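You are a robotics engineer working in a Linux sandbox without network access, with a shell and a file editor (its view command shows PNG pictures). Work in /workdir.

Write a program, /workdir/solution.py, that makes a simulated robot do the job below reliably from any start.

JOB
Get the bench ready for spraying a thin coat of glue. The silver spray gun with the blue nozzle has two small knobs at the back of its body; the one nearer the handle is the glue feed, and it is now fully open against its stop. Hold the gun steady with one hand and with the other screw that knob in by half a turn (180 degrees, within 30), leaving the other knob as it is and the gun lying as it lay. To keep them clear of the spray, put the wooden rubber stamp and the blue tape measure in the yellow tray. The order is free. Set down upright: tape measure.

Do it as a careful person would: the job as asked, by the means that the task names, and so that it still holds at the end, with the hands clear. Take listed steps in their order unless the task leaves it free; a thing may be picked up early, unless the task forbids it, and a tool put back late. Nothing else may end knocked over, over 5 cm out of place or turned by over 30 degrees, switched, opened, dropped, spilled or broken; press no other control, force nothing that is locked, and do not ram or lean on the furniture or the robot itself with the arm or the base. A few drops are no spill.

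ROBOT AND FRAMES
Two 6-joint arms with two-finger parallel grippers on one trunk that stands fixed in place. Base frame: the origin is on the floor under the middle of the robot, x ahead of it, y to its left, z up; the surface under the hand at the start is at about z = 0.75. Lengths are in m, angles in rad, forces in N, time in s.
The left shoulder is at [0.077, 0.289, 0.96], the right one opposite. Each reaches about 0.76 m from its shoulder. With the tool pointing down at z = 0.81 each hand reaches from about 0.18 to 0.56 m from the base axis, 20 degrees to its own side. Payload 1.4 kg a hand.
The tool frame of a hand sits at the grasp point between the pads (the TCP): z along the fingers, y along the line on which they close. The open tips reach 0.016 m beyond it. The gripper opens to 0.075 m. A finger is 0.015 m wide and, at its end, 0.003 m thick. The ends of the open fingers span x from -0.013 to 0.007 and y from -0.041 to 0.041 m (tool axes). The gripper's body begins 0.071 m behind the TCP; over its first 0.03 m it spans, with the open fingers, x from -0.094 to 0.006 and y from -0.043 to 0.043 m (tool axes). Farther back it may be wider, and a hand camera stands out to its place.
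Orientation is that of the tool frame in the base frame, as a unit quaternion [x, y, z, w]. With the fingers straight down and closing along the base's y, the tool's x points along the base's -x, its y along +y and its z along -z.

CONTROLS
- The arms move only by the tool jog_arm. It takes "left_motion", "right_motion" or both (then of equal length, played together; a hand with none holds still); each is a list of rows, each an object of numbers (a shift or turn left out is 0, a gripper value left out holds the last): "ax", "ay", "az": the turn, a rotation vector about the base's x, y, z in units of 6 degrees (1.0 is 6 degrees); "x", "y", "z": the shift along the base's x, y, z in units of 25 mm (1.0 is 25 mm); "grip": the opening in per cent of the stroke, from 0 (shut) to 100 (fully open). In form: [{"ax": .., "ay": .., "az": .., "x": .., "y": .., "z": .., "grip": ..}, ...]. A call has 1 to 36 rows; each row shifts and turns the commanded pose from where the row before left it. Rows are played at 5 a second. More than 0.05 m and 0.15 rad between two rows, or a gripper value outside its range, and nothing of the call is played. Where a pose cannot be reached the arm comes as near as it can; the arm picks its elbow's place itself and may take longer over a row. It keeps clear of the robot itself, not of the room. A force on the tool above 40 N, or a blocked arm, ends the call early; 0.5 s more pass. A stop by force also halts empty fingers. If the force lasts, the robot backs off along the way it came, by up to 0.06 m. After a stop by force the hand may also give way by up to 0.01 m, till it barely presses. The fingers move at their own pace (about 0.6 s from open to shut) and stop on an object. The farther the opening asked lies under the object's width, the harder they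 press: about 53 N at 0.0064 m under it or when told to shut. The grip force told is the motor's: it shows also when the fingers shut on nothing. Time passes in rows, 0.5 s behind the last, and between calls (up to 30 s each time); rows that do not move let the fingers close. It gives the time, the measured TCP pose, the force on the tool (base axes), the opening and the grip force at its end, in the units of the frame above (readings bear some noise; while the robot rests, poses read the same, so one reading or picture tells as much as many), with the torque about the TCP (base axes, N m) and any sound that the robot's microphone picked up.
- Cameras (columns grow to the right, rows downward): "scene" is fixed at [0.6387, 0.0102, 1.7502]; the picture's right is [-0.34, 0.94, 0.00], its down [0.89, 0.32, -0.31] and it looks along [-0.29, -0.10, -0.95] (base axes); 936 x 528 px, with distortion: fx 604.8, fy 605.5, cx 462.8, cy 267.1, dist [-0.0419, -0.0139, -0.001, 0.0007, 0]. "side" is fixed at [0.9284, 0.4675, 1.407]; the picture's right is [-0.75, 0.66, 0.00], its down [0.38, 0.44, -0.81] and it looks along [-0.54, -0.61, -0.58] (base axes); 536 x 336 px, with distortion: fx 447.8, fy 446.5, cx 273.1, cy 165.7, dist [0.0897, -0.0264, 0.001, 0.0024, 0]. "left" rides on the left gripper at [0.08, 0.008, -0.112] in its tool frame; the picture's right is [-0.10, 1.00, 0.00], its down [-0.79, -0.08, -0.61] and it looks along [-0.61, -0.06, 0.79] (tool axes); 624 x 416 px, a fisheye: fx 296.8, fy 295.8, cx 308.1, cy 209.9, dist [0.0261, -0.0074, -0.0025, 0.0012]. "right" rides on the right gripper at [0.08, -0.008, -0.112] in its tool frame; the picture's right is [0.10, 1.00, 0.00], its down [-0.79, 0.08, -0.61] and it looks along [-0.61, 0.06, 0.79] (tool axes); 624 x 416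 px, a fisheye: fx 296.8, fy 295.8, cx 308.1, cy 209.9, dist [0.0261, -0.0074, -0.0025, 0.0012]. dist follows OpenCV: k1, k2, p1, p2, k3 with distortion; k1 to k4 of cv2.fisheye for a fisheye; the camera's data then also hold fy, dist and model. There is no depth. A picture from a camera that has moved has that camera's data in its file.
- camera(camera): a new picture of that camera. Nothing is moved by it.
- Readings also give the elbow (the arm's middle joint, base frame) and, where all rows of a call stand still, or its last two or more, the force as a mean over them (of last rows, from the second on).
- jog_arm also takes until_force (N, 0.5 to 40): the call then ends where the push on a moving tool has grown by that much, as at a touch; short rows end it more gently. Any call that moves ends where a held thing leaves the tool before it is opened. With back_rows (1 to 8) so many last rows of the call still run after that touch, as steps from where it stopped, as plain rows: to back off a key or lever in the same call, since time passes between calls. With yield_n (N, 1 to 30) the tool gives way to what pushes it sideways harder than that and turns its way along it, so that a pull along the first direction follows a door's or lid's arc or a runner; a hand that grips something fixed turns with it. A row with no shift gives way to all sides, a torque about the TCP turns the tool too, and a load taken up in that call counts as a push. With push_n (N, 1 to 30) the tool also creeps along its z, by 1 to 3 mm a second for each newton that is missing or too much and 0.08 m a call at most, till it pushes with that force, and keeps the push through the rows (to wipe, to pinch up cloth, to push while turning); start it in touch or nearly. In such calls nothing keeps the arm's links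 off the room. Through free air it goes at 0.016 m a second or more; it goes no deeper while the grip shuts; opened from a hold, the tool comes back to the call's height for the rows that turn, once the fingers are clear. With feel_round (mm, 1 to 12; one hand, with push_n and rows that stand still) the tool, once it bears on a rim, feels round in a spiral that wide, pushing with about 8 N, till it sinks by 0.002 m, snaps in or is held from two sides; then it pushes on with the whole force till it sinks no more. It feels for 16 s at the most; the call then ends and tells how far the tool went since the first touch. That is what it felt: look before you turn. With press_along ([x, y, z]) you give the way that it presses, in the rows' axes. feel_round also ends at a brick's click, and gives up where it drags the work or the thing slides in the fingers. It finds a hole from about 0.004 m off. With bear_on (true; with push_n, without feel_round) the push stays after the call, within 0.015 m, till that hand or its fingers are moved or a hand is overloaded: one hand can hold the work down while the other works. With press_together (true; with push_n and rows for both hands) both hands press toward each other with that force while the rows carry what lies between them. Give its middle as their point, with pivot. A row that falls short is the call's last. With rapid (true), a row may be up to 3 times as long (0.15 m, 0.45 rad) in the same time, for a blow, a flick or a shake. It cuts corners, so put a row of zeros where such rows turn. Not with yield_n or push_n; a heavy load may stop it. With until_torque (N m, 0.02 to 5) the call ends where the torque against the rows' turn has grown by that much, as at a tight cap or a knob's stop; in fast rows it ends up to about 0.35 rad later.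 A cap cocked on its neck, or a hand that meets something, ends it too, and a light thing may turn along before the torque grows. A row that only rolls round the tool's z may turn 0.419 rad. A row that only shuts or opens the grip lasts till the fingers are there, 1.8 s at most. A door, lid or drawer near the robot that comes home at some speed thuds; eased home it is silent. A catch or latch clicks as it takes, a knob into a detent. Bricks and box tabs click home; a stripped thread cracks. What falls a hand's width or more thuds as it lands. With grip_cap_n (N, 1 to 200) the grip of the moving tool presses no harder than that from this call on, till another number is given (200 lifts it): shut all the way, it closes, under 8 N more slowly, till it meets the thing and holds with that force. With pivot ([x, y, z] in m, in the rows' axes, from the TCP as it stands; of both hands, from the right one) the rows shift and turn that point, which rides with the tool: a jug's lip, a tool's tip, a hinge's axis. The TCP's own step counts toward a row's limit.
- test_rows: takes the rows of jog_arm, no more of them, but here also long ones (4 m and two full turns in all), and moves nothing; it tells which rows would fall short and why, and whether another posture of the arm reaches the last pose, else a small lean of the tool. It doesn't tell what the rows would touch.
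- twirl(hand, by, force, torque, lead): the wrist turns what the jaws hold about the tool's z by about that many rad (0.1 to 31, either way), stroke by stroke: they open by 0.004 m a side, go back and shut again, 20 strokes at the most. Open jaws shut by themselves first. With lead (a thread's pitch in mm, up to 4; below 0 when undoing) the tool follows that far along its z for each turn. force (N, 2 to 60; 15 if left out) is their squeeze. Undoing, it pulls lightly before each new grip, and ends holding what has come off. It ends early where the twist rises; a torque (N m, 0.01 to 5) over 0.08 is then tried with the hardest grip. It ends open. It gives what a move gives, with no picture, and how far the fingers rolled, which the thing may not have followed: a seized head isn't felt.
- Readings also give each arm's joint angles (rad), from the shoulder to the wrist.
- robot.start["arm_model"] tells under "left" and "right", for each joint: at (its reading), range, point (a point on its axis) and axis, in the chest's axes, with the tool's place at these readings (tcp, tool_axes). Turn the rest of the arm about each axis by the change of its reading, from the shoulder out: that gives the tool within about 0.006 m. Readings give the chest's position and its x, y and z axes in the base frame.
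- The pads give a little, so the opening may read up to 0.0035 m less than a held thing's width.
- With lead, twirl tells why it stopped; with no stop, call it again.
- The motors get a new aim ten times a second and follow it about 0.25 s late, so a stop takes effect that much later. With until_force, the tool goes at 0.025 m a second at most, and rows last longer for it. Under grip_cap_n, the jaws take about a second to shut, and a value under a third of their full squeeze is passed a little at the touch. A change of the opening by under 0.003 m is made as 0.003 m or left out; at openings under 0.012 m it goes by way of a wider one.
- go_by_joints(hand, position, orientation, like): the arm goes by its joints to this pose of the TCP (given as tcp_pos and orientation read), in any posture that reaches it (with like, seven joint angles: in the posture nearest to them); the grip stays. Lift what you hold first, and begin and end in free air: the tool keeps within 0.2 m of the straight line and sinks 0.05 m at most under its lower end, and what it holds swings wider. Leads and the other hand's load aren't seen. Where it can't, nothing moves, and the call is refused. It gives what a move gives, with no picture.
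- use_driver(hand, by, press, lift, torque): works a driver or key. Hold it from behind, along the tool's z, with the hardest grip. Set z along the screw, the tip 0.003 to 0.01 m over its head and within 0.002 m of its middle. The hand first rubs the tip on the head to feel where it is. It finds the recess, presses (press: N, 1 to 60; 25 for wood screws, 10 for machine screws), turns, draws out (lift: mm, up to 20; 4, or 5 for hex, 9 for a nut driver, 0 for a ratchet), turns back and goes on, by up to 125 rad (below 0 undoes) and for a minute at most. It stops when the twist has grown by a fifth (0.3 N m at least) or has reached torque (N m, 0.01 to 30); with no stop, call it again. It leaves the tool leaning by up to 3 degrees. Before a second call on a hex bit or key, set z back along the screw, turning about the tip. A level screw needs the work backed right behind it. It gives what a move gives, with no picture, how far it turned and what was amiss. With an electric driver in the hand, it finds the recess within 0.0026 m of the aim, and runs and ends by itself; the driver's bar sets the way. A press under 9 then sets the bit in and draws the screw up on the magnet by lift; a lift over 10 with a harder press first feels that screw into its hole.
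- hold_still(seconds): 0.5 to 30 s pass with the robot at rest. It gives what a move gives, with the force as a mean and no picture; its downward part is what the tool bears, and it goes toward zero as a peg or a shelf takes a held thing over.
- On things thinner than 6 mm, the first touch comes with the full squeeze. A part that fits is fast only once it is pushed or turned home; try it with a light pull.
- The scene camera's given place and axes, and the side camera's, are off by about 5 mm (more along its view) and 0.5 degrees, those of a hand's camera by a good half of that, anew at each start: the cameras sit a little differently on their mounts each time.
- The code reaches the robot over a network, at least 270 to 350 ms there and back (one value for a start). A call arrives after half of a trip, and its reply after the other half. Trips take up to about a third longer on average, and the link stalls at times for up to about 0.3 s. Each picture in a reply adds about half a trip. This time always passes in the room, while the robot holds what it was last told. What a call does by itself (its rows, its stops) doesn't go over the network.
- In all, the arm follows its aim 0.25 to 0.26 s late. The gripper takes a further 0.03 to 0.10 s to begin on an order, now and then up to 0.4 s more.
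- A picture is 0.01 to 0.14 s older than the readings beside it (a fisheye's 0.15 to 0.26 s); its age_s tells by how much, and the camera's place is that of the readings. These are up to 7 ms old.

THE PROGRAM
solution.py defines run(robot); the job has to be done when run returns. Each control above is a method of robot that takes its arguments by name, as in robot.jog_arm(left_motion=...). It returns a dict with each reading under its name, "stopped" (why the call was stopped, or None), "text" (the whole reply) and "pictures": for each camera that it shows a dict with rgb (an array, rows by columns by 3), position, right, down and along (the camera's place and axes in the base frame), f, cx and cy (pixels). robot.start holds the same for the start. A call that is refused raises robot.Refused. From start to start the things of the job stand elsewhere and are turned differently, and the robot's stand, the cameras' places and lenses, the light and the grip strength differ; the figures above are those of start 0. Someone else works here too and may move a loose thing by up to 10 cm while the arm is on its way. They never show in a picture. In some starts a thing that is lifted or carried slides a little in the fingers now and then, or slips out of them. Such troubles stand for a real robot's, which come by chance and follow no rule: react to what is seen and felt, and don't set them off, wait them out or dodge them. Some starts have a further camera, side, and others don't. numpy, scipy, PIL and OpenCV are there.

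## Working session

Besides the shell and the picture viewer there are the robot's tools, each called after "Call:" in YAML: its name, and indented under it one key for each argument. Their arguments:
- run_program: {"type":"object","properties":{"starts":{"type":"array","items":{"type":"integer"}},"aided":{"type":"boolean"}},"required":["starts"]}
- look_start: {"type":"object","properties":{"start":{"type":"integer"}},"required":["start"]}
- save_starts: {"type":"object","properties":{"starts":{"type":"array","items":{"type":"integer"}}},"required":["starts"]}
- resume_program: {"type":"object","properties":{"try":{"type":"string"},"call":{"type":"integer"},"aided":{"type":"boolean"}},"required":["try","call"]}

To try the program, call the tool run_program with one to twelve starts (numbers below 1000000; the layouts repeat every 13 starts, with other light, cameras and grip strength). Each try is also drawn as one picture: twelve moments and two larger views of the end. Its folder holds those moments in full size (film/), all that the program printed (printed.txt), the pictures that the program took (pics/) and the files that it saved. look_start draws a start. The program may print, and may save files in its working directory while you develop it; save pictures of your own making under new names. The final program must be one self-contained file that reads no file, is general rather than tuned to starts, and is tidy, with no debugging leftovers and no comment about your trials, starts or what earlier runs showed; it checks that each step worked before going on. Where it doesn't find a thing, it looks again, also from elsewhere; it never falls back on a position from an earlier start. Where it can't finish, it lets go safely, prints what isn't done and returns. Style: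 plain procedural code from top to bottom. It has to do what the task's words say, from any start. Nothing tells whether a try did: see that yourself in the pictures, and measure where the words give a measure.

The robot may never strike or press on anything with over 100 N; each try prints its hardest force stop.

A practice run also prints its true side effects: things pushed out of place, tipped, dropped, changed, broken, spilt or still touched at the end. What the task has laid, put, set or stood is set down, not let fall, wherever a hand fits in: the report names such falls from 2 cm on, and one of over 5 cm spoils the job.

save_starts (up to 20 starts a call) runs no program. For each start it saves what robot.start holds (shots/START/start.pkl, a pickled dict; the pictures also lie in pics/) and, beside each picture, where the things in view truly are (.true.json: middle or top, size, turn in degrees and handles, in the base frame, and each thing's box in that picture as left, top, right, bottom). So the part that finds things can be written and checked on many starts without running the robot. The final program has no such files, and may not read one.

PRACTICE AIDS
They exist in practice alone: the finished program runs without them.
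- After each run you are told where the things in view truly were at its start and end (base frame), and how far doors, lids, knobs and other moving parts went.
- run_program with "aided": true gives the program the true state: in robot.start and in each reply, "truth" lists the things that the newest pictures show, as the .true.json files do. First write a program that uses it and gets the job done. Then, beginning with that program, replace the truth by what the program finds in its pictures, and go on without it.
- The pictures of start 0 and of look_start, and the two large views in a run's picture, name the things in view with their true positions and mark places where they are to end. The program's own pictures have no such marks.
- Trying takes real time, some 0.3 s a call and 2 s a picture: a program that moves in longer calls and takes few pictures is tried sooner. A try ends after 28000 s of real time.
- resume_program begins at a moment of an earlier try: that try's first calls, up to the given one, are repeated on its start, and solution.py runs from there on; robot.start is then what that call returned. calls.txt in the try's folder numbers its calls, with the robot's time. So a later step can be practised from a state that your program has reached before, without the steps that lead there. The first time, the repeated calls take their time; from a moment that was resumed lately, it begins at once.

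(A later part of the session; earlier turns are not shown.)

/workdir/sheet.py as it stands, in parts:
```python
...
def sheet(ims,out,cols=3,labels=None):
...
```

View /workdir/v/a.png

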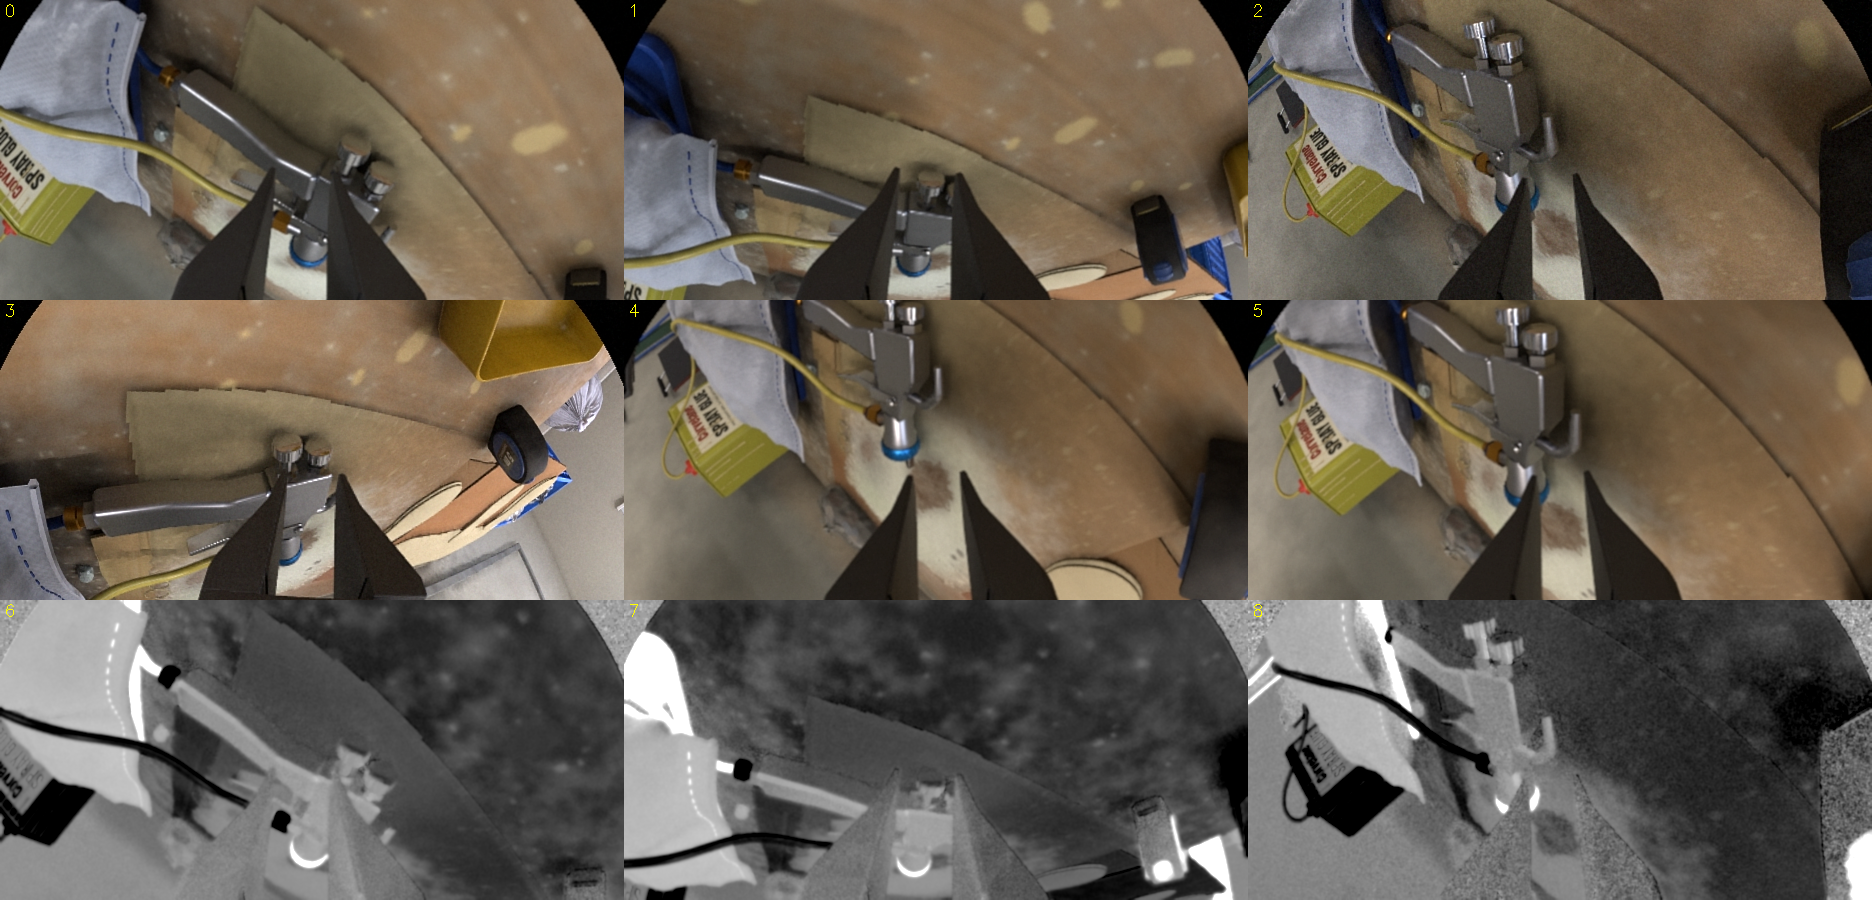

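```bash
mkdir -p /workdir/src; cd /workdir; cat > src/a_geom.py <<'E'
import cv2
import numpy as np
from scipy.spatial import ConvexHull
from scipy.spatial.transform import Rotation

MM = 0.001
BENCH = 0.75
HANDS = ("left", "right")
X, Y, Z = np.eye(3)


# ------------------------------------------------------------------ poses
# A pose is a 4 x 4 matrix.

def turn(axis, degrees):
    return Rotation.from_rotvec(np.radians(degrees) * np.asarray(axis)).as_matrix()


def pose(position=(0, 0, 0), rotation=np.eye(3)):
    result = np.eye(4)
    result[:3, :3], result[:3, 3] = rotation, position
    return result


def place(frame, points):
    return np.asarray(points) @ frame[:3, :3].T + frame[:3, 3]


def difference(to, start):
    """The shift and the rotation vector, in base axes, that lead from one pose to another."""
    spin = Rotation.from_matrix(to[:3, :3] @ start[:3, :3].T).as_rotvec()
    return np.r_[to[:3, 3] - start[:3, 3], spin]


def advance(start, step):
    return pose(start[:3, 3] + step[:3], Rotation.from_rotvec(step[3:]).as_matrix() @ start[:3, :3])


def heading(frame):
    return np.degrees(np.arctan2(frame[1, 0], frame[0, 0]))


def standing(xy, yaw, z=BENCH):
    return pose([xy[0], xy[1], z], turn(Z, yaw))


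def tool(position, yaw=0, pitch=0, roll=0):
    """Fingers down, then pitched ahead, rolled to the right and headed along yaw."""
    return pose(position, turn(Z, yaw) @ turn(X, roll) @ turn(Y, 180 - pitch))


# ------------------------------------------------------------------ pictures

def project(cam, points):
    offset = np.asarray(points) - cam["position"]
    x, y, z = offset @ cam["right"], offset @ cam["down"], offset @ cam["along"]
    k = cam["dist"]
    if cam["model"] == "fisheye":
        r = np.hypot(x, y) + 1e-12
        angle = np.arctan2(r, z)
        scale = angle * np.polyval([k[3], k[2], k[1], k[0], 1], angle ** 2) / r
        u, v = x * scale, y * scale
    else:
        x, y = np.clip(x / z, -1.3, 1.3), np.clip(y / z, -1.3, 1.3)
        r2 = x * x + y * y
        scale = np.polyval([k[4], k[1], k[0], 1], r2)
        u = x * scale + 2 * k[2] * x * y + k[3] * (r2 + 2 * x * x)
        v = y * scale + 2 * k[3] * x * y + k[2] * (r2 + 2 * y * y)
    return np.stack([cam["f"] * u + cam["cx"], cam["fy"] * v + cam["cy"]], -1)


def sample(image, pixels):
    pixels = pixels.astype(np.float32)
    return cv2.remap(image, pixels[..., 0], pixels[..., 1], cv2.INTER_LINEAR, borderMode=cv2.BORDER_REPLICATE)


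def in_view(cam, pixels, margin=3):
    rows, columns = cam["rgb"].shape[:2]
    u, v = pixels[..., 0], pixels[..., 1]
    inside = (u > margin) & (u < columns - 1 - margin) & (v > margin) & (v < rows - 1 - margin)
    if cam["model"] == "fisheye":
        inside &= np.hypot(u - cam["cx"], v - cam["cy"]) < 0.47 * columns
    return inside
E
cat > fit0.py <<'E'
exec(open('/workdir/src/a_geom.py').read())
def prism(outline,low,high): return np.array([(x,y,z) for x,y in outline for z in (low,high)])*MM
def flat(outline,z): return np.array([(x,y,z) for x,y in outline])*MM
def rod(start,end,radius,end_radius=None,sides=20):
    start,end=np.array(start,float),np.array(end,float)
    axis=(end-start)/np.linalg.norm(end-start)
    u=np.cross(axis,Z if abs(axis[2])<0.9 else X); u/=np.linalg.norm(u); v=np.cross(axis,u)
    a=np.linspace(0,2*np.pi,sides,endpoint=False)[:,None]; ring=np.cos(a)*u+np.sin(a)*v
    return np.vstack([start+radius*ring,end+(end_radius or radius)*ring])*MM
def hidden(eye,points,solids,slack=0.002):
    ray=points-eye; length=np.linalg.norm(ray,axis=1); out=np.zeros(len(points),bool)
    for planes in solids:
        start=planes[:,:3]@eye+planes[:,3]; rate=ray@planes[:,:3].T
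        cross=-start/np.where(abs(rate)<1e-12,1e-12,rate)
        enter=np.where(rate<0,cross,0).max(1); leave=np.minimum(np.where(rate>=0,cross,1).min(1),1)
        out|=(leave-enter)*length>slack
    return out
def planes(points,grow=0):
    e=ConvexHull(points).equations; e=np.unique(e.round(6),axis=0); e[:,3]-=grow; return e
def finger(w,side):
    prof=[(6,16,3),(-6,16,3),(6,0,6),(-21,0,6),(6,-60,26),(-75,-60,26)]
    return np.array([(x*MM,side*(w/2+d*t*MM),z*MM) for x,z,t in prof for d in (0,1)])
def maps(cam):
    im=cv2.GaussianBlur(cam['rgb'].astype(np.float32),(0,0),0.7)
    l=np.log(im+8)
    return {'blue':l[...,2]-l[...,0],'light':np.log(im.mean(-1)+8)}
def model(P):
    g=lambda *k:[P[i] for i in k]
    body=[(P['b0'],P['b1']),(P['b0'],P['b2']),(P['b3'],P['b2']),(P['b4'],P['b5']),(P['b6'],P['b7']),(P['b6'],P['b1'])]
    hb=[(P['h0'],P['hl0']),(P['h1'],P['hl1']),(P['h2'],P['hl2']),(P['h3'],P['hl3'])]
    hf=[(P['f0'],P['fl0']),(P['f1'],P['hl1']),(P['f2'],P['hl2']),(P['f3'],P['fl3'])]
    ring=rod((P['r0'],0,0),(P['r1'],0,0),P['rr'])
    n1=rod((P['n1a'],P['n1l0'],0),(P['n1a2'],P['n1l1'],0),P['n1r']); n2=rod((P['n2a'],P['n2l0'],0),(P['n2a2'],P['n2l1'],0),P['n2r'])
    k1=rod((P['k0'],0,0),(P['k1'],0,0),P['kr']); k2=rod((P['w0'],P['wl'],0),(P['w1'],P['wl'],0),P['wr'])
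    hook=rod((P['t0'],P['tl0'],0),(P['t1'],P['tl1'],0),P['tr'])
    neck=rod((P['b6'],0,0),(P['r0'],0,0),P['nr0'],P['nr1'])
    solids=[prism(body[:4]+[(P['b4'],P['b1'])],-P['bz'],P['bz']),prism(body[3:]+[(P['b4'],P['b1'])],-P['bz'],P['bz']),neck,ring,k1,k2]+[prism([hb[i],hb[i+1],hf[i+1],hf[i]],-P['hz'],P['hz']) for i in range(3)]
    marks=[('path',flat([(64,P['b1']),body[0],body[1],body[2],body[3]],P['bz']),'blue',1),
           ('path',flat(hb+hf[::-1],P['hz']),'blue',1),
           ('solid',ring,'blue',1),('solid',n1,'blue',-1),('solid',n2,'blue',-1),
           ('solid',k1,'blue',1),('solid',k2,'blue',1),('solid',hook,'blue',1)]
    return marks,solids
P0=dict(b0=10,b1=-12,b2=30,b3=47,b4=66,b5=17,b6=91,b7=12,bz=12,hz=12,
 h0=14,h1=14,h2=-1,h3=-12,hl0=-14,hl1=-43,hl2=-78,hl3=-122,f0=39,f1=31,f2=20,f3=12,fl0=-14,fl3=-125,
 r0=123,r1=136,rr=19,n1a=-3,n1a2=-4,n1l0=-134,n1l1=-146,n1r=8,n2a=106,n2a2=107,n2l0=-25,n2l1=-39,n2r=8.5,
 k0=-19,k1=-10,kr=8.5,w0=-10,w1=-2,wl=21,wr=8,t0=30,t1=53,tl0=48,tl1=50,tr=3.5,nr0=12,nr1=14.5)
def samples(cam,marks,solids,T,blockers,step=2.5*MM):
    out=[]
    for m,(kind,pts,ch,sg) in enumerate(marks):
        uv=project(cam,place(T,pts))
        if kind=='solid':
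            ix=cv2.convexHull(uv.astype(np.float32),returnPoints=False).ravel(); pairs=list(zip(ix,np.roll(ix,-1)))
        else: ix=np.arange(len(pts)); pairs=list(zip(ix[:-1],ix[1:]))
        s=np.sign(cv2.contourArea(uv[ix].astype(np.float32),oriented=True))
        for i,j in pairs:
            n=max(1,int(np.linalg.norm(pts[i]-pts[j])/step))
            for f in (np.arange(n)+0.5)/n: out.append((m,i,j,f,s*sg))
    A=np.array(out); m,i,j=A[:,:3].astype(int).T; f=A[:,3:4]
    off=np.cumsum([0]+[len(k[1]) for k in marks]); allp=np.vstack([k[1] for k in marks]); i=i+off[m]; j=j+off[m]
    Pm=allp[i]*(1-f)+allp[j]*f; W=place(T,Pm); uv=project(cam,W)
    d=allp[j]-allp[i]; d/=np.linalg.norm(d,axis=1)[:,None]
    tg=project(cam,place(T,Pm+d*MM))-uv; ln=np.linalg.norm(tg,axis=1); tg/=ln[:,None]+1e-9
    nrm=np.stack([-tg[:,1],tg[:,0]],1)*A[:,4:5]
    ok=in_view(cam,uv)&~hidden(place(np.linalg.inv(T),cam['position']),Pm,solids)&~hidden(cam['position'],W,blockers,0)
    return dict(m=m[ok],i=i[ok],j=j[ok],f=f[ok],P=Pm[ok],uv=uv[ok],n=nrm[ok],t=tg[ok],ln=ln[ok])
def search(im,S,reach):
    s=np.arange(-reach-1,reach+1.01,0.5)
    pr=sum(sample(im,S['uv'][:,None]+s[None,:,None]*S['n'][:,None]+k*S['t'][:,None]) for k in (-1.5,0,1.5))/3
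    g=pr[:,4:]-pr[:,:-4]; s=s[2:-2]
    w=np.maximum(g,0)*np.exp(-0.5*(s/(0.7*reach))**2); b=w.argmax(1); r=np.arange(len(b))
    near=np.maximum(g-0.5*g[r,b][:,None],0)*(abs(s-s[b][:,None])<=1.5)
    return (near*s).sum(1)/(near.sum(1)+1e-9),g[r,b]
def jac(cam,T,S):
    uv=S['uv']; return np.stack([((project(cam,place(advance(T,e*1e-5),S['P']))-uv)*S['n']).sum(1)/1e-5 for e in np.eye(6)],1)
def refine(cam,mp,marks,solids,T,blockers,sig,reaches=(10,7,5,4,3,3)):
    T0=T; prior=np.diag(1/np.array(sig)**2)
    for reach in reaches:
        S=samples(cam,marks,solids,T,blockers); d,g=search(mp['blue'],S,reach); J=jac(cam,T,S)
        w0=np.clip(g/0.12,0,1)**2*np.minimum(S['ln'],1.5)/1.5; x=np.zeros(6)
        for sc in (reach/2,reach/3,reach/4,reach/4):
            w=w0/(1+((d-J@x)/sc)**2)**2/(reach/3)**2
            H=J.T@(J*w[:,None])+prior; x=np.linalg.solve(H,J.T@(w*d)-prior@difference(T,T0))
        T=advance(T,x)
    S['d']=d; S['w']=w; S['g']=g; S['r']=d-J@x
    return T,S,np.sqrt(np.diag(np.linalg.inv(H)))
def coarse(cam,mp,marks,solids,T,blockers,span=45):
    eye=cam['position']; best=(-9,)
    im=cv2.GaussianBlur(mp['blue'],(0,0),2); gy,gx=np.gradient(im); G=np.dstack([gx,gy]); G=G/(np.linalg.norm(G,axis=2)[...,None]+0.02)
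    S=samples(cam,marks,solids,T,[]); c=place(T,S['P'].mean(0)); ray=(c-eye); D=np.linalg.norm(ray); ray/=D
    uv0=project(cam,c); du=np.arange(-span,span+1,2.); sh=np.stack(np.meshgrid(du,du),-1).reshape(-1,2)
    for a in (-6,-3,0,3,6):
        for k in (-0.1,-0.05,0,0.05,0.1):
            Tk=pose(c+k*D*ray,turn(ray,a))@pose(-c)@T; uv=project(cam,place(Tk,S['P']))
            q=uv[None]+sh[:,None]; sc=((sample(G,q)*S['n']).sum(-1)*in_view(cam,q)).mean(1); b=sc.argmax()
            if sc[b]>best[0]: best=(sc[b],Tk,sh[b])
    _,T,s=best
    ax=np.stack([cam['down'],cam['right']]); J=np.stack([(project(cam,eye+turn(a,1)@(c-eye))-uv0) for a in ax],1); w=np.linalg.solve(J,s)@ax
    return pose(eye,turn(w,1))@pose(-eye)@T,best[0]
def tcp(r,h): return pose(r[h+'_tcp_pos'],Rotation.from_quat(r[h+'_orientation']).as_matrix())
def blockers(r,h): return [planes(place(tcp(r,h),finger(r[h+'_grip_width'],s)),0.003) for s in (-1,1)]
def overlay(cam,S,z=3,box=None):
    im=np.clip(cv2.resize(cam['rgb'],None,fx=z,fy=z,interpolation=cv2.INTER_CUBIC)*1.4,0,255).astype(np.uint8)
    for u,w in zip(S['uv'],S['w']): cv2.circle(im,tuple(np.round((u+0.5)*z-0.5).astype(int).tolist()),1,(0,255,0) if w>0.2 else (255,0,0),-1)
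    lo=np.maximum(S['uv'].min(0)-12,0)*z; hi=(S['uv'].max(0)+12)*z
    return im[int(lo[1]):int(hi[1]),int(lo[0]):int(hi[0])]
E
cat > t1.py <<'E'
from fit0 import *; import pickle; from geo import GR,GO; from sheet import sheet
np.set_printoptions(precision=1,suppress=True,linewidth=190,formatter={'float':lambda x:'%5.1f'%x})
views=[]
for f in ('003_start3','004_start0','005_start3','005_start7'):
    L=pickle.load(open(f'runs/{f}/log.pkl','rb')); L=L[2] if isinstance(L,tuple) else L
    for k,(c,r,m) in enumerate(L):
        if c in HANDS and (f,k) not in [('004_start0',i) for i in (10,11,12,13)]: views.append((f,k,c,r['pictures'][c],m))
marks,sol=model(P0); sol=[planes(s) for s in sol]; T0=pose(GO,GR); out=[]; ims=[]
for f,k,c,cam,m in views:
    mp=maps(cam); B=blockers(m,c)
    T,sc=coarse(cam,mp,marks,sol,T0,B); T,S,sd=refine(cam,mp,marks,sol,T,B,[0.01]*3+[0.07]*3)
    E=T0@np.linalg.inv(T)@tcp(m,c); e=difference(E,tcp(m,c))
    print(len(out),f,k,c,'%.2f'%sc,len(S['w']),'%.2f'%(S['w']>0.2).mean(),'true-read',e[:3]*1000,np.degrees(e[3:]),'sd',sd[:3]*1000)
    out.append((f,k,c,cam,m,T)); ims.append(overlay(cam,S,2))
pickle.dump(out,open('views.pkl','wb'))
ids=[1,4,14,18,22,24,28,34,40]
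sheet([ims[i] for i in ids],'v/a.png',3,ids)
E
time python3 t1.py
```

```text
0 003_start3 0 right 0.50 334 0.32 true-read [ 17.3 -14.4  -4.0] [  1.6   6.0   4.3] sd [  0.6   0.5   1.0]
1 003_start3 1 right 0.46 343 0.32 true-read [  8.9  -7.6  -8.1] [  0.4   4.9   3.8] sd [  0.4   0.4   0.6]
2 003_start3 2 right 0.43 345 0.30 true-read [  6.8  -8.5  -2.8] [  0.1   4.0   3.3] sd [  0.3   0.4   0.5]
3 003_start3 3 right 0.40 317 0.28 true-read [ 10.1 -10.9   0.2] [  0.5   5.8   3.6] sd [  0.7   0.6   0.7]
4 003_start3 4 right 0.29 300 0.16 true-read [ -3.5  -3.9  -8.4] [ -6.4   0.6   1.6] sd [  1.4   0.6   0.7]
5 003_start3 5 right 0.25 158 0.44 true-read [ 16.3  -5.2   2.1] [ -4.1  10.4   3.1] sd [  1.7   1.0   0.8]
6 003_start3 6 right 0.22 137 0.55 true-read [  2.0  -6.9  17.2] [ -3.1  13.3   5.6] sd [  2.8   1.4   1.2]
7 003_start3 7 right 0.27 157 0.29 true-read [  6.5  -2.1   3.2] [ -1.7   5.9   1.6] sd [  1.5   1.2   0.6]
8 003_start3 8 right 0.27 169 0.38 true-read [ 26.2   2.5  -7.9] [ -4.1   6.6   1.4] sd [  1.4   1.1   0.6]
9 003_start3 9 right 0.25 163 0.36 true-read [ 21.5  -1.5  -8.8] [ -4.2   2.4   1.9] sd [  1.3   1.2   0.8]
10 003_start3 10 left 0.46 283 0.18 true-read [  1.0  12.8  -4.9] [  2.1   0.3  -1.3] sd [  2.1   2.9   2.1]
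11 003_start3 11 left 0.36 275 0.10 true-read [ -9.1  19.9   0.7] [  2.0  -0.3   0.9] sd [  1.2   4.7   1.7]
12 003_start3 13 left 0.29 258 0.19 true-read [ -2.3   4.8 -15.6] [ -0.0  -1.9   1.8] sd [  0.5   1.0   0.5]
13 003_start3 14 right 0.23 157 0.43 true-read [ 24.1 -10.7  -7.2] [ -2.2   7.5   7.4] sd [  1.3   0.8   0.6]
14 004_start0 0 right 0.49 284 0.36 true-read [  0.0 -14.3   0.0] [  3.3   5.1   1.1] sd [  0.3   0.4   0.6]
15 004_start0 1 right 0.47 284 0.36 true-read [ -3.1  -9.8  -0.6] [  2.1   5.2   0.8] sd [  0.3   0.3   0.4]
16 004_start0 2 right 0.42 303 0.28 true-read [ -4.4  -8.5  -4.2] [  0.4   5.3   1.0] sd [  0.6   0.5   0.4]
17 004_start0 3 right 0.32 339 0.28 true-read [ -5.1  -8.4  -1.5] [  0.6   3.6   0.6] sd [  0.6   0.6   0.4]
18 004_start0 4 right 0.36 289 0.26 true-read [ -0.7  -6.7  -0.4] [ -0.2   4.3  -0.5] sd [  0.6   0.6   0.5]
19 004_start0 5 right 0.30 258 0.28 true-read [ -2.0  -9.9   1.7] [  1.3   3.8   0.8] sd [  0.6   0.7   0.5]
20 004_start0 6 right 0.27 274 0.31 true-read [  3.4 -10.7   6.8] [  1.1  10.9   2.4] sd [  0.5   0.5   0.3]
21 004_start0 7 right 0.34 290 0.29 true-read [  0.2 -13.5   1.8] [  1.6   6.3   2.4] sd [  0.7   0.6   0.6]
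22 004_start0 8 right 0.27 184 0.36 true-read [  4.3 -11.1 -11.4] [ -2.9  13.5  -1.4] sd [  3.3   0.8   3.5]
23 004_start0 9 left 0.30 291 0.17 true-read [ -8.0   5.7 -10.3] [ -2.3  -1.7   0.3] sd [  0.9   1.6   0.8]
24 004_start0 14 left 0.32 262 0.21 true-read [  1.9   5.8  -1.6] [  1.4   1.2   0.5] sd [  0.3   0.6   0.4]
25 005_start3 0 right 0.30 230 0.26 true-read [  4.0  -0.1  -6.7] [ -3.0   2.7   0.5] sd [  0.6   0.7   0.5]
26 005_start3 1 right 0.33 238 0.30 true-read [  5.2  -4.5 -10.2] [ -4.3   0.7   1.8] sd [  0.8   0.4   0.7]
27 005_start3 2 right 0.28 213 0.24 true-read [  7.3  -6.3  -4.5] [ -0.7   4.8   3.8] sd [  0.7   0.7   0.6]
28 005_start3 3 right 0.29 219 0.32 true-read [  9.5  -5.2  -1.9] [ -0.7   9.0   6.6] sd [  0.7   0.5   0.4]
29 005_start3 4 right 0.25 242 0.31 true-read [ 11.3   3.4  -0.9] [ -2.4   9.6   2.9] sd [  0.5   0.6   0.3]
30 005_start3 5 right 0.30 217 0.24 true-read [  9.9 -10.8  -6.3] [ -0.0   4.5   5.1] sd [  1.0   1.3   0.8]
31 005_start3 6 right 0.34 236 0.28 true-read [  6.0  -5.0  -9.7] [ -4.0   1.1   1.9] sd [  0.7   0.3   0.6]
32 005_start3 7 right 0.31 197 0.33 true-read [ 10.2   0.1 -10.8] [ -3.5   1.8   2.6] sd [  1.2   0.7   0.8]
33 005_start3 8 right 0.26 173 0.33 true-read [ 10.4  -1.3  -7.9] [ -3.6   2.0   2.9] sd [  1.2   0.8   0.6]
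34 005_start3 9 left 0.47 324 0.25 true-read [ -8.9   3.3  -7.0] [  2.5   0.5   0.7] sd [  1.4   1.3   1.3]
35 005_start3 10 left 0.40 321 0.19 true-read [ -7.8   4.1  -9.2] [  2.1   2.4   2.8] sd [  1.0   0.9   1.0]
36 005_start3 11 left 0.31 298 0.21 true-read [ -2.8   7.0  -6.6] [  1.9   9.2   1.7] sd [  0.8   0.7   0.7]
37 005_start3 12 left 0.22 287 0.16 true-read [-23.1  18.6  -2.2] [  2.3   6.3   4.4] sd [  1.5   1.5   0.9]
38 005_start7 0 right 0.31 254 0.27 true-read [ -0.5  -9.2  -2.8] [ -5.7   1.4   1.8] sd [  0.8   0.7   0.6]
39 005_start7 1 right 0.31 246 0.27 true-read [ -4.2 -13.5   3.6] [ -5.0   3.5   3.5] sd [  0.9   0.4   0.7]
40 005_start7 2 right 0.28 203 0.30 true-read [ -1.1  -6.8  -3.2] [ -5.8   1.6   1.9] sd [  0.9   0.6   0.7]
41 005_start7 3 right 0.27 235 0.29 true-read [ 12.8  -6.0  -8.8] [ -7.0   8.0   0.1] sd [  0.8   0.6   0.6]
42 005_start7 4 right 0.29 224 0.30 true-read [  4.3  -9.7  -0.5] [ -3.5   9.3   3.7] sd [  0.6   0.6   0.3]
43 005_start7 5 right 0.27 222 0.31 true-read [  1.5 -10.9  -4.1] [ -5.0   1.7   2.5] sd [  0.9   0.6   0.7]
44 005_start7 6 right 0.30 245 0.27 true-read [ -4.4 -13.3   3.5] [ -5.2   3.6   3.6] sd [  0.9   0.4   0.7]
45 005_start7 7 right 0.32 201 0.33 true-read [  2.2 -11.0  -3.8] [ -4.5   2.1   3.2] sd [  1.2   0.8   0.9]
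46 005_start7 8 right 0.28 175 0.36 true-read [  1.7  -3.4  -3.8] [ -6.0   1.2   1.2] sd [  1.1   0.7   0.6]
47 005_start7 9 left 0.46 295 0.21 true-read [ -3.9  -5.5  -2.3] [  0.5   0.4   5.5] sd [  2.2   1.9   2.0]
48 005_start7 10 left 0.36 288 0.25 true-read [ -4.2  -3.5  -2.1] [  0.8  -0.7   4.7] sd [  0.9   0.8   1.0]
49 005_start7 11 left 0.31 278 0.23 true-read [  2.5  -5.0  -9.8] [ -1.5   0.2   6.7] sd [  0.8   0.5   0.6]
50 005_start7 12 left 0.27 287 0.19 true-read [  7.5  -7.4 -11.6] [ -2.5   0.3   6.3] sd [  0.7   0.5   0.5]
real	0m35.488s
user	0m36.837s
sys	0m0.978s
```

View /workdir/v/a.png

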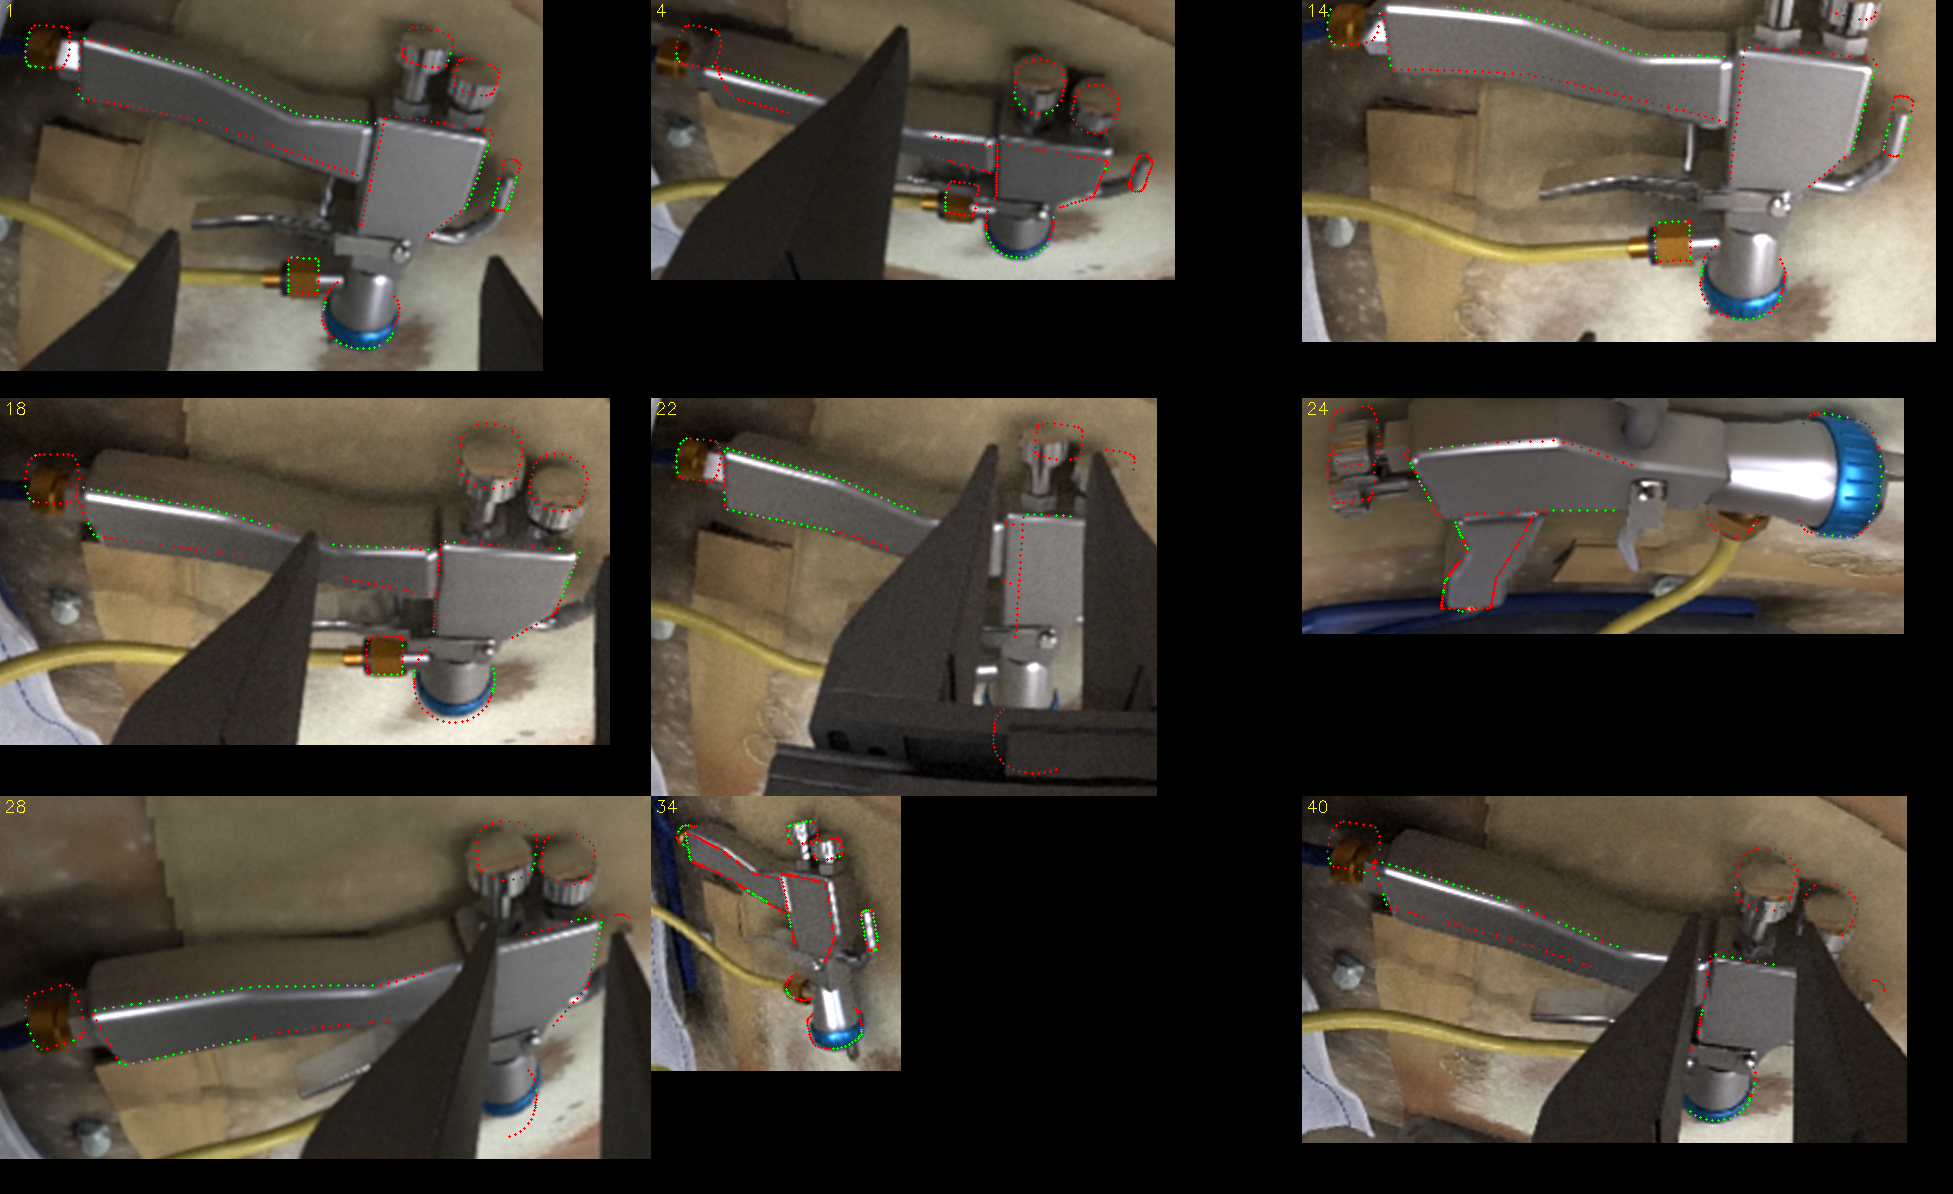

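```bash
cd /workdir; cat > t2.py <<'E'
from fit0 import *; import pickle,json; from geo import GR,GO; from sheet import sheet
np.set_printoptions(precision=1,suppress=True,linewidth=190,formatter={'float':lambda x:'%5.1f'%x})
V=[list(v) for v in pickle.load(open('views.pkl','rb'))]
MP=[maps(v[3]) for v in V]; B=[blockers(v[4],v[2]) for v in V]; T0=pose(GO,GR)
P=dict(P0); P.update(bz=11,hz=11,f1=33,f2=23,f3=15); keys=list(P); Pi=dict(P)
sig={k:3.0 for k in keys}; sig['rr']=0.1; sig['k0']=0.3; sig['r1']=0.3
for k in ('hl1','hl2'): sig[k]=6
def allp(P): return np.vstack([k[1] for k in model(P)[0]])
good=[1,0,2,3,14,15,16,17,18,19,21,24,34,35,36,48,49,50,12,23]
for it,reach in enumerate([8,8,6,6,5,5,4,4,4,4,3,3,3,3]):
    use=good if it<7 else range(len(V))
    marks,sol=model(P); sol=[planes(s) for s in sol]; A0=allp(P)
    dA=[(allp({**P,k:P[k]+0.01})-A0)/0.01 for k in keys]
    H=np.diag([1/sig[k]**2 for k in keys]); g=H@np.array([Pi[k]-P[k] for k in keys]); keep=[]; tot=[]
    for n in use:
        f,k,c,cam,m,T=V[n]
        if it in (3,7,10): 
            T,sc=coarse(cam,MP[n],marks,sol,T,B[n],16); T,S,sd=refine(cam,MP[n],marks,sol,T,B[n],[0.01]*3+[0.07]*3); V[n][5]=T
        S=samples(cam,marks,sol,T,B[n]); d,gr=search(MP[n]['blue'],S,reach); J=jac(cam,T,S)
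        w=np.clip(gr/0.08,0,1)**2*np.minimum(S['ln'],1.5)/1.5/(1+(d/(reach/2))**2)**2
        Jx=np.stack([((project(cam,place(T,S['P']+e*1e-5))-S['uv'])*S['n']).sum(1)/1e-5 for e in np.eye(3)],1)
        Jp=np.stack([((D[S['i']]*(1-S['f'])+D[S['j']]*S['f'])*Jx).sum(1) for D in dA],1)
        Hxx=J.T@(J*w[:,None])+np.diag(1/np.array([0.005]*3+[0.04]*3)**2); Hxp=J.T@(Jp*w[:,None]); gx=J.T@(w*d); K=np.linalg.inv(Hxx)
        H+=Jp.T@(Jp*w[:,None])-Hxp.T@K@Hxp; g+=Jp.T@(w*d)-Hxp.T@K@gx; keep.append((n,K,Hxp,gx)); tot.append(w.mean())
    x=np.linalg.solve(H,g)
    for k,v in zip(keys,x): P[k]+=v
    for n,K,Hxp,gx in keep: V[n][5]=advance(V[n][5],K@(gx-Hxp@x))
    print(it,np.mean(tot).round(3),abs(x).max().round(2))
print({k:round(float(v),1) for k,v in P.items()}); json.dump(P,open('P.json','w'))
marks,sol=model(P); sol=[planes(s) for s in sol]; ims=[]
for n,(f,k,c,cam,m,T) in enumerate(V):
    T,S,sd=refine(cam,MP[n],marks,sol,T,B[n],[0.01]*3+[0.07]*3,(3,3)); ims.append(overlay(cam,S,2))
    E=T0@np.linalg.inv(T)@tcp(m,c); e=difference(E,tcp(m,c))
    if n>=14: print(n,f[:3],c[0],'%.2f'%(S['w']>0.2).mean(),e[:3]*1000,np.degrees(e[3:]))
pickle.dump(V,open('views2.pkl','wb'))
ids=[1,4,14,18,36,24,28,33,40]
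sheet([ims[i] for i in ids],'v/a.png',3,ids)
E
time python3 t2.py
```

```text
0 0.342 3.56
1 0.433 4.48
2 0.447 2.44
3 0.466 1.19
4 0.462 0.49
5 0.466 0.33
6 0.441 0.47
7 0.468 0.47
8 0.474 0.28
9 0.476 0.19
10 0.45 0.39
11 0.451 0.3
12 0.45 0.27
13 0.451 0.22
{'b0': 9.0, 'b1': -13.4, 'b2': 30.9, 'b3': 46.2, 'b4': 67.1, 'b5': 18.9, 'b6': 91.0, 'b7': 12.0, 'bz': 7.8, 'hz': 8.1, 'h0': 10.9, 'h1': 12.0, 'h2': -4.4, 'h3': -16.9, 'hl0': -14.1, 'hl1': -41.9, 'hl2': -80.4, 'hl3': -132.0, 'f0': 42.7, 'f1': 36.8, 'f2': 25.1, 'f3': 15.6, 'fl0': -14.8, 'fl3': -128.5, 'r0': 124.8, 'r1': 135.8, 'rr': 19.0, 'n1a': -3.8, 'n1a2': -4.7, 'n1l0': -141.8, 'n1l1': -149.0, 'n1r': 7.2, 'n2a': 110.0, 'n2a2': 110.7, 'n2l0': -27.4, 'n2l1': -39.2, 'n2r': 8.4, 'k0': -18.9, 'k1': -13.1, 'kr': 9.3, 'w0': -7.5, 'w1': -3.0, 'wl': 20.5, 'wr': 9.2, 't0': 33.7, 't1': 57.8, 'tl0': 46.5, 'tl1': 47.3, 'tr': 3.2, 'nr0': 12.0, 'nr1': 14.5}
14 004 r 0.51 [-13.1  -4.9  -4.6] [ -0.8  -1.5  -0.8]
15 004 r 0.56 [-10.2  -7.9  -2.1] [  0.2   0.1  -0.5]
16 004 r 0.54 [ -9.0  -8.6  -6.6] [  0.4   1.5   0.2]
17 004 r 0.51 [ -8.6  -8.4  -5.6] [  0.3   1.8   0.1]
18 004 r 0.61 [ -8.4  -9.9  -3.5] [  0.4   1.0  -0.6]
19 004 r 0.59 [ -7.7  -9.7  -2.8] [  0.6   1.0  -0.3]
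20 004 r 0.58 [ -8.5  -7.9  -0.8] [  0.6   0.8  -0.9]
21 004 r 0.61 [ -5.9  -9.8  -5.5] [  0.2   1.2  -0.2]
22 004 r 0.59 [-23.2  -9.0 -17.3] [ -0.9  -1.5  -2.1]
23 004 l 0.18 [  6.9   7.7   0.7] [  0.3   1.5  -3.2]
24 004 l 0.37 [ -1.4   8.4  -4.4] [  1.1  -0.6  -0.6]
25 005 r 0.58 [  2.0  -3.1 -10.8] [ -3.5   0.7   1.6]
26 005 r 0.56 [  3.0  -6.1  -7.4] [ -3.8   1.9   2.1]
27 005 r 0.71 [  1.0  -1.9 -11.0] [ -3.5   0.9   1.9]
28 005 r 0.65 [  1.4   2.4 -11.4] [ -3.1   0.0   1.3]
29 005 r 0.56 [  1.4   3.9 -10.2] [ -2.8   0.4   1.3]
30 005 r 0.71 [  1.5  -2.9 -11.0] [ -3.4   0.9   1.6]
31 005 r 0.59 [  3.2  -6.0  -7.7] [ -3.8   1.8   2.0]
32 005 r 0.69 [ -0.2  -1.4 -11.1] [ -3.6   0.7   1.8]
33 005 r 0.70 [  0.9  -2.4  -9.3] [ -3.4   1.1   2.1]
34 005 l 0.45 [ -7.3   3.9   0.3] [  3.5   0.7   0.0]
35 005 l 0.47 [ -4.5   5.0  -5.8] [  3.5   0.5  -0.3]
36 005 l 0.56 [ -4.5   3.9 -10.2] [  3.2  -0.0   0.4]
37 005 l 0.35 [-32.1  26.2   3.5] [  3.5   6.5   3.6]
38 005 r 0.59 [ -7.5 -13.9  -3.4] [ -4.8   0.8   2.0]
39 005 r 0.60 [ -7.0 -12.8   1.9] [ -5.3   1.8   2.2]
40 005 r 0.65 [ -8.1 -11.6  -3.9] [ -4.9   0.9   2.3]
41 005 r 0.68 [ -7.8 -10.7  -7.8] [ -4.2   0.1   1.9]
42 005 r 0.61 [ -6.5  -8.9  -9.9] [ -3.8   0.0   1.4]
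43 005 r 0.62 [ -7.8 -13.5  -4.5] [ -4.9   0.8   2.0]
44 005 r 0.60 [ -7.1 -12.6   1.8] [ -5.3   1.8   2.2]
45 005 r 0.64 [ -9.9 -12.2  -4.1] [ -5.0   0.8   2.2]
46 005 r 0.66 [ -9.1 -12.7  -2.7] [ -4.9   1.1   2.2]
47 005 l 0.42 [  0.6  -2.9   9.5] [  1.7   1.4   4.2]
48 005 l 0.52 [  0.9  -3.7   1.9] [  1.5   0.9   4.2]
49 005 l 0.50 [ -0.4  -4.2  -1.6] [  0.9   0.6   4.6]
50 005 l 0.43 [  0.2  -4.3  -3.2] [  0.2   0.9   4.9]
real	0m21.055s
user	0m20.618s
sys	0m0.902s
```

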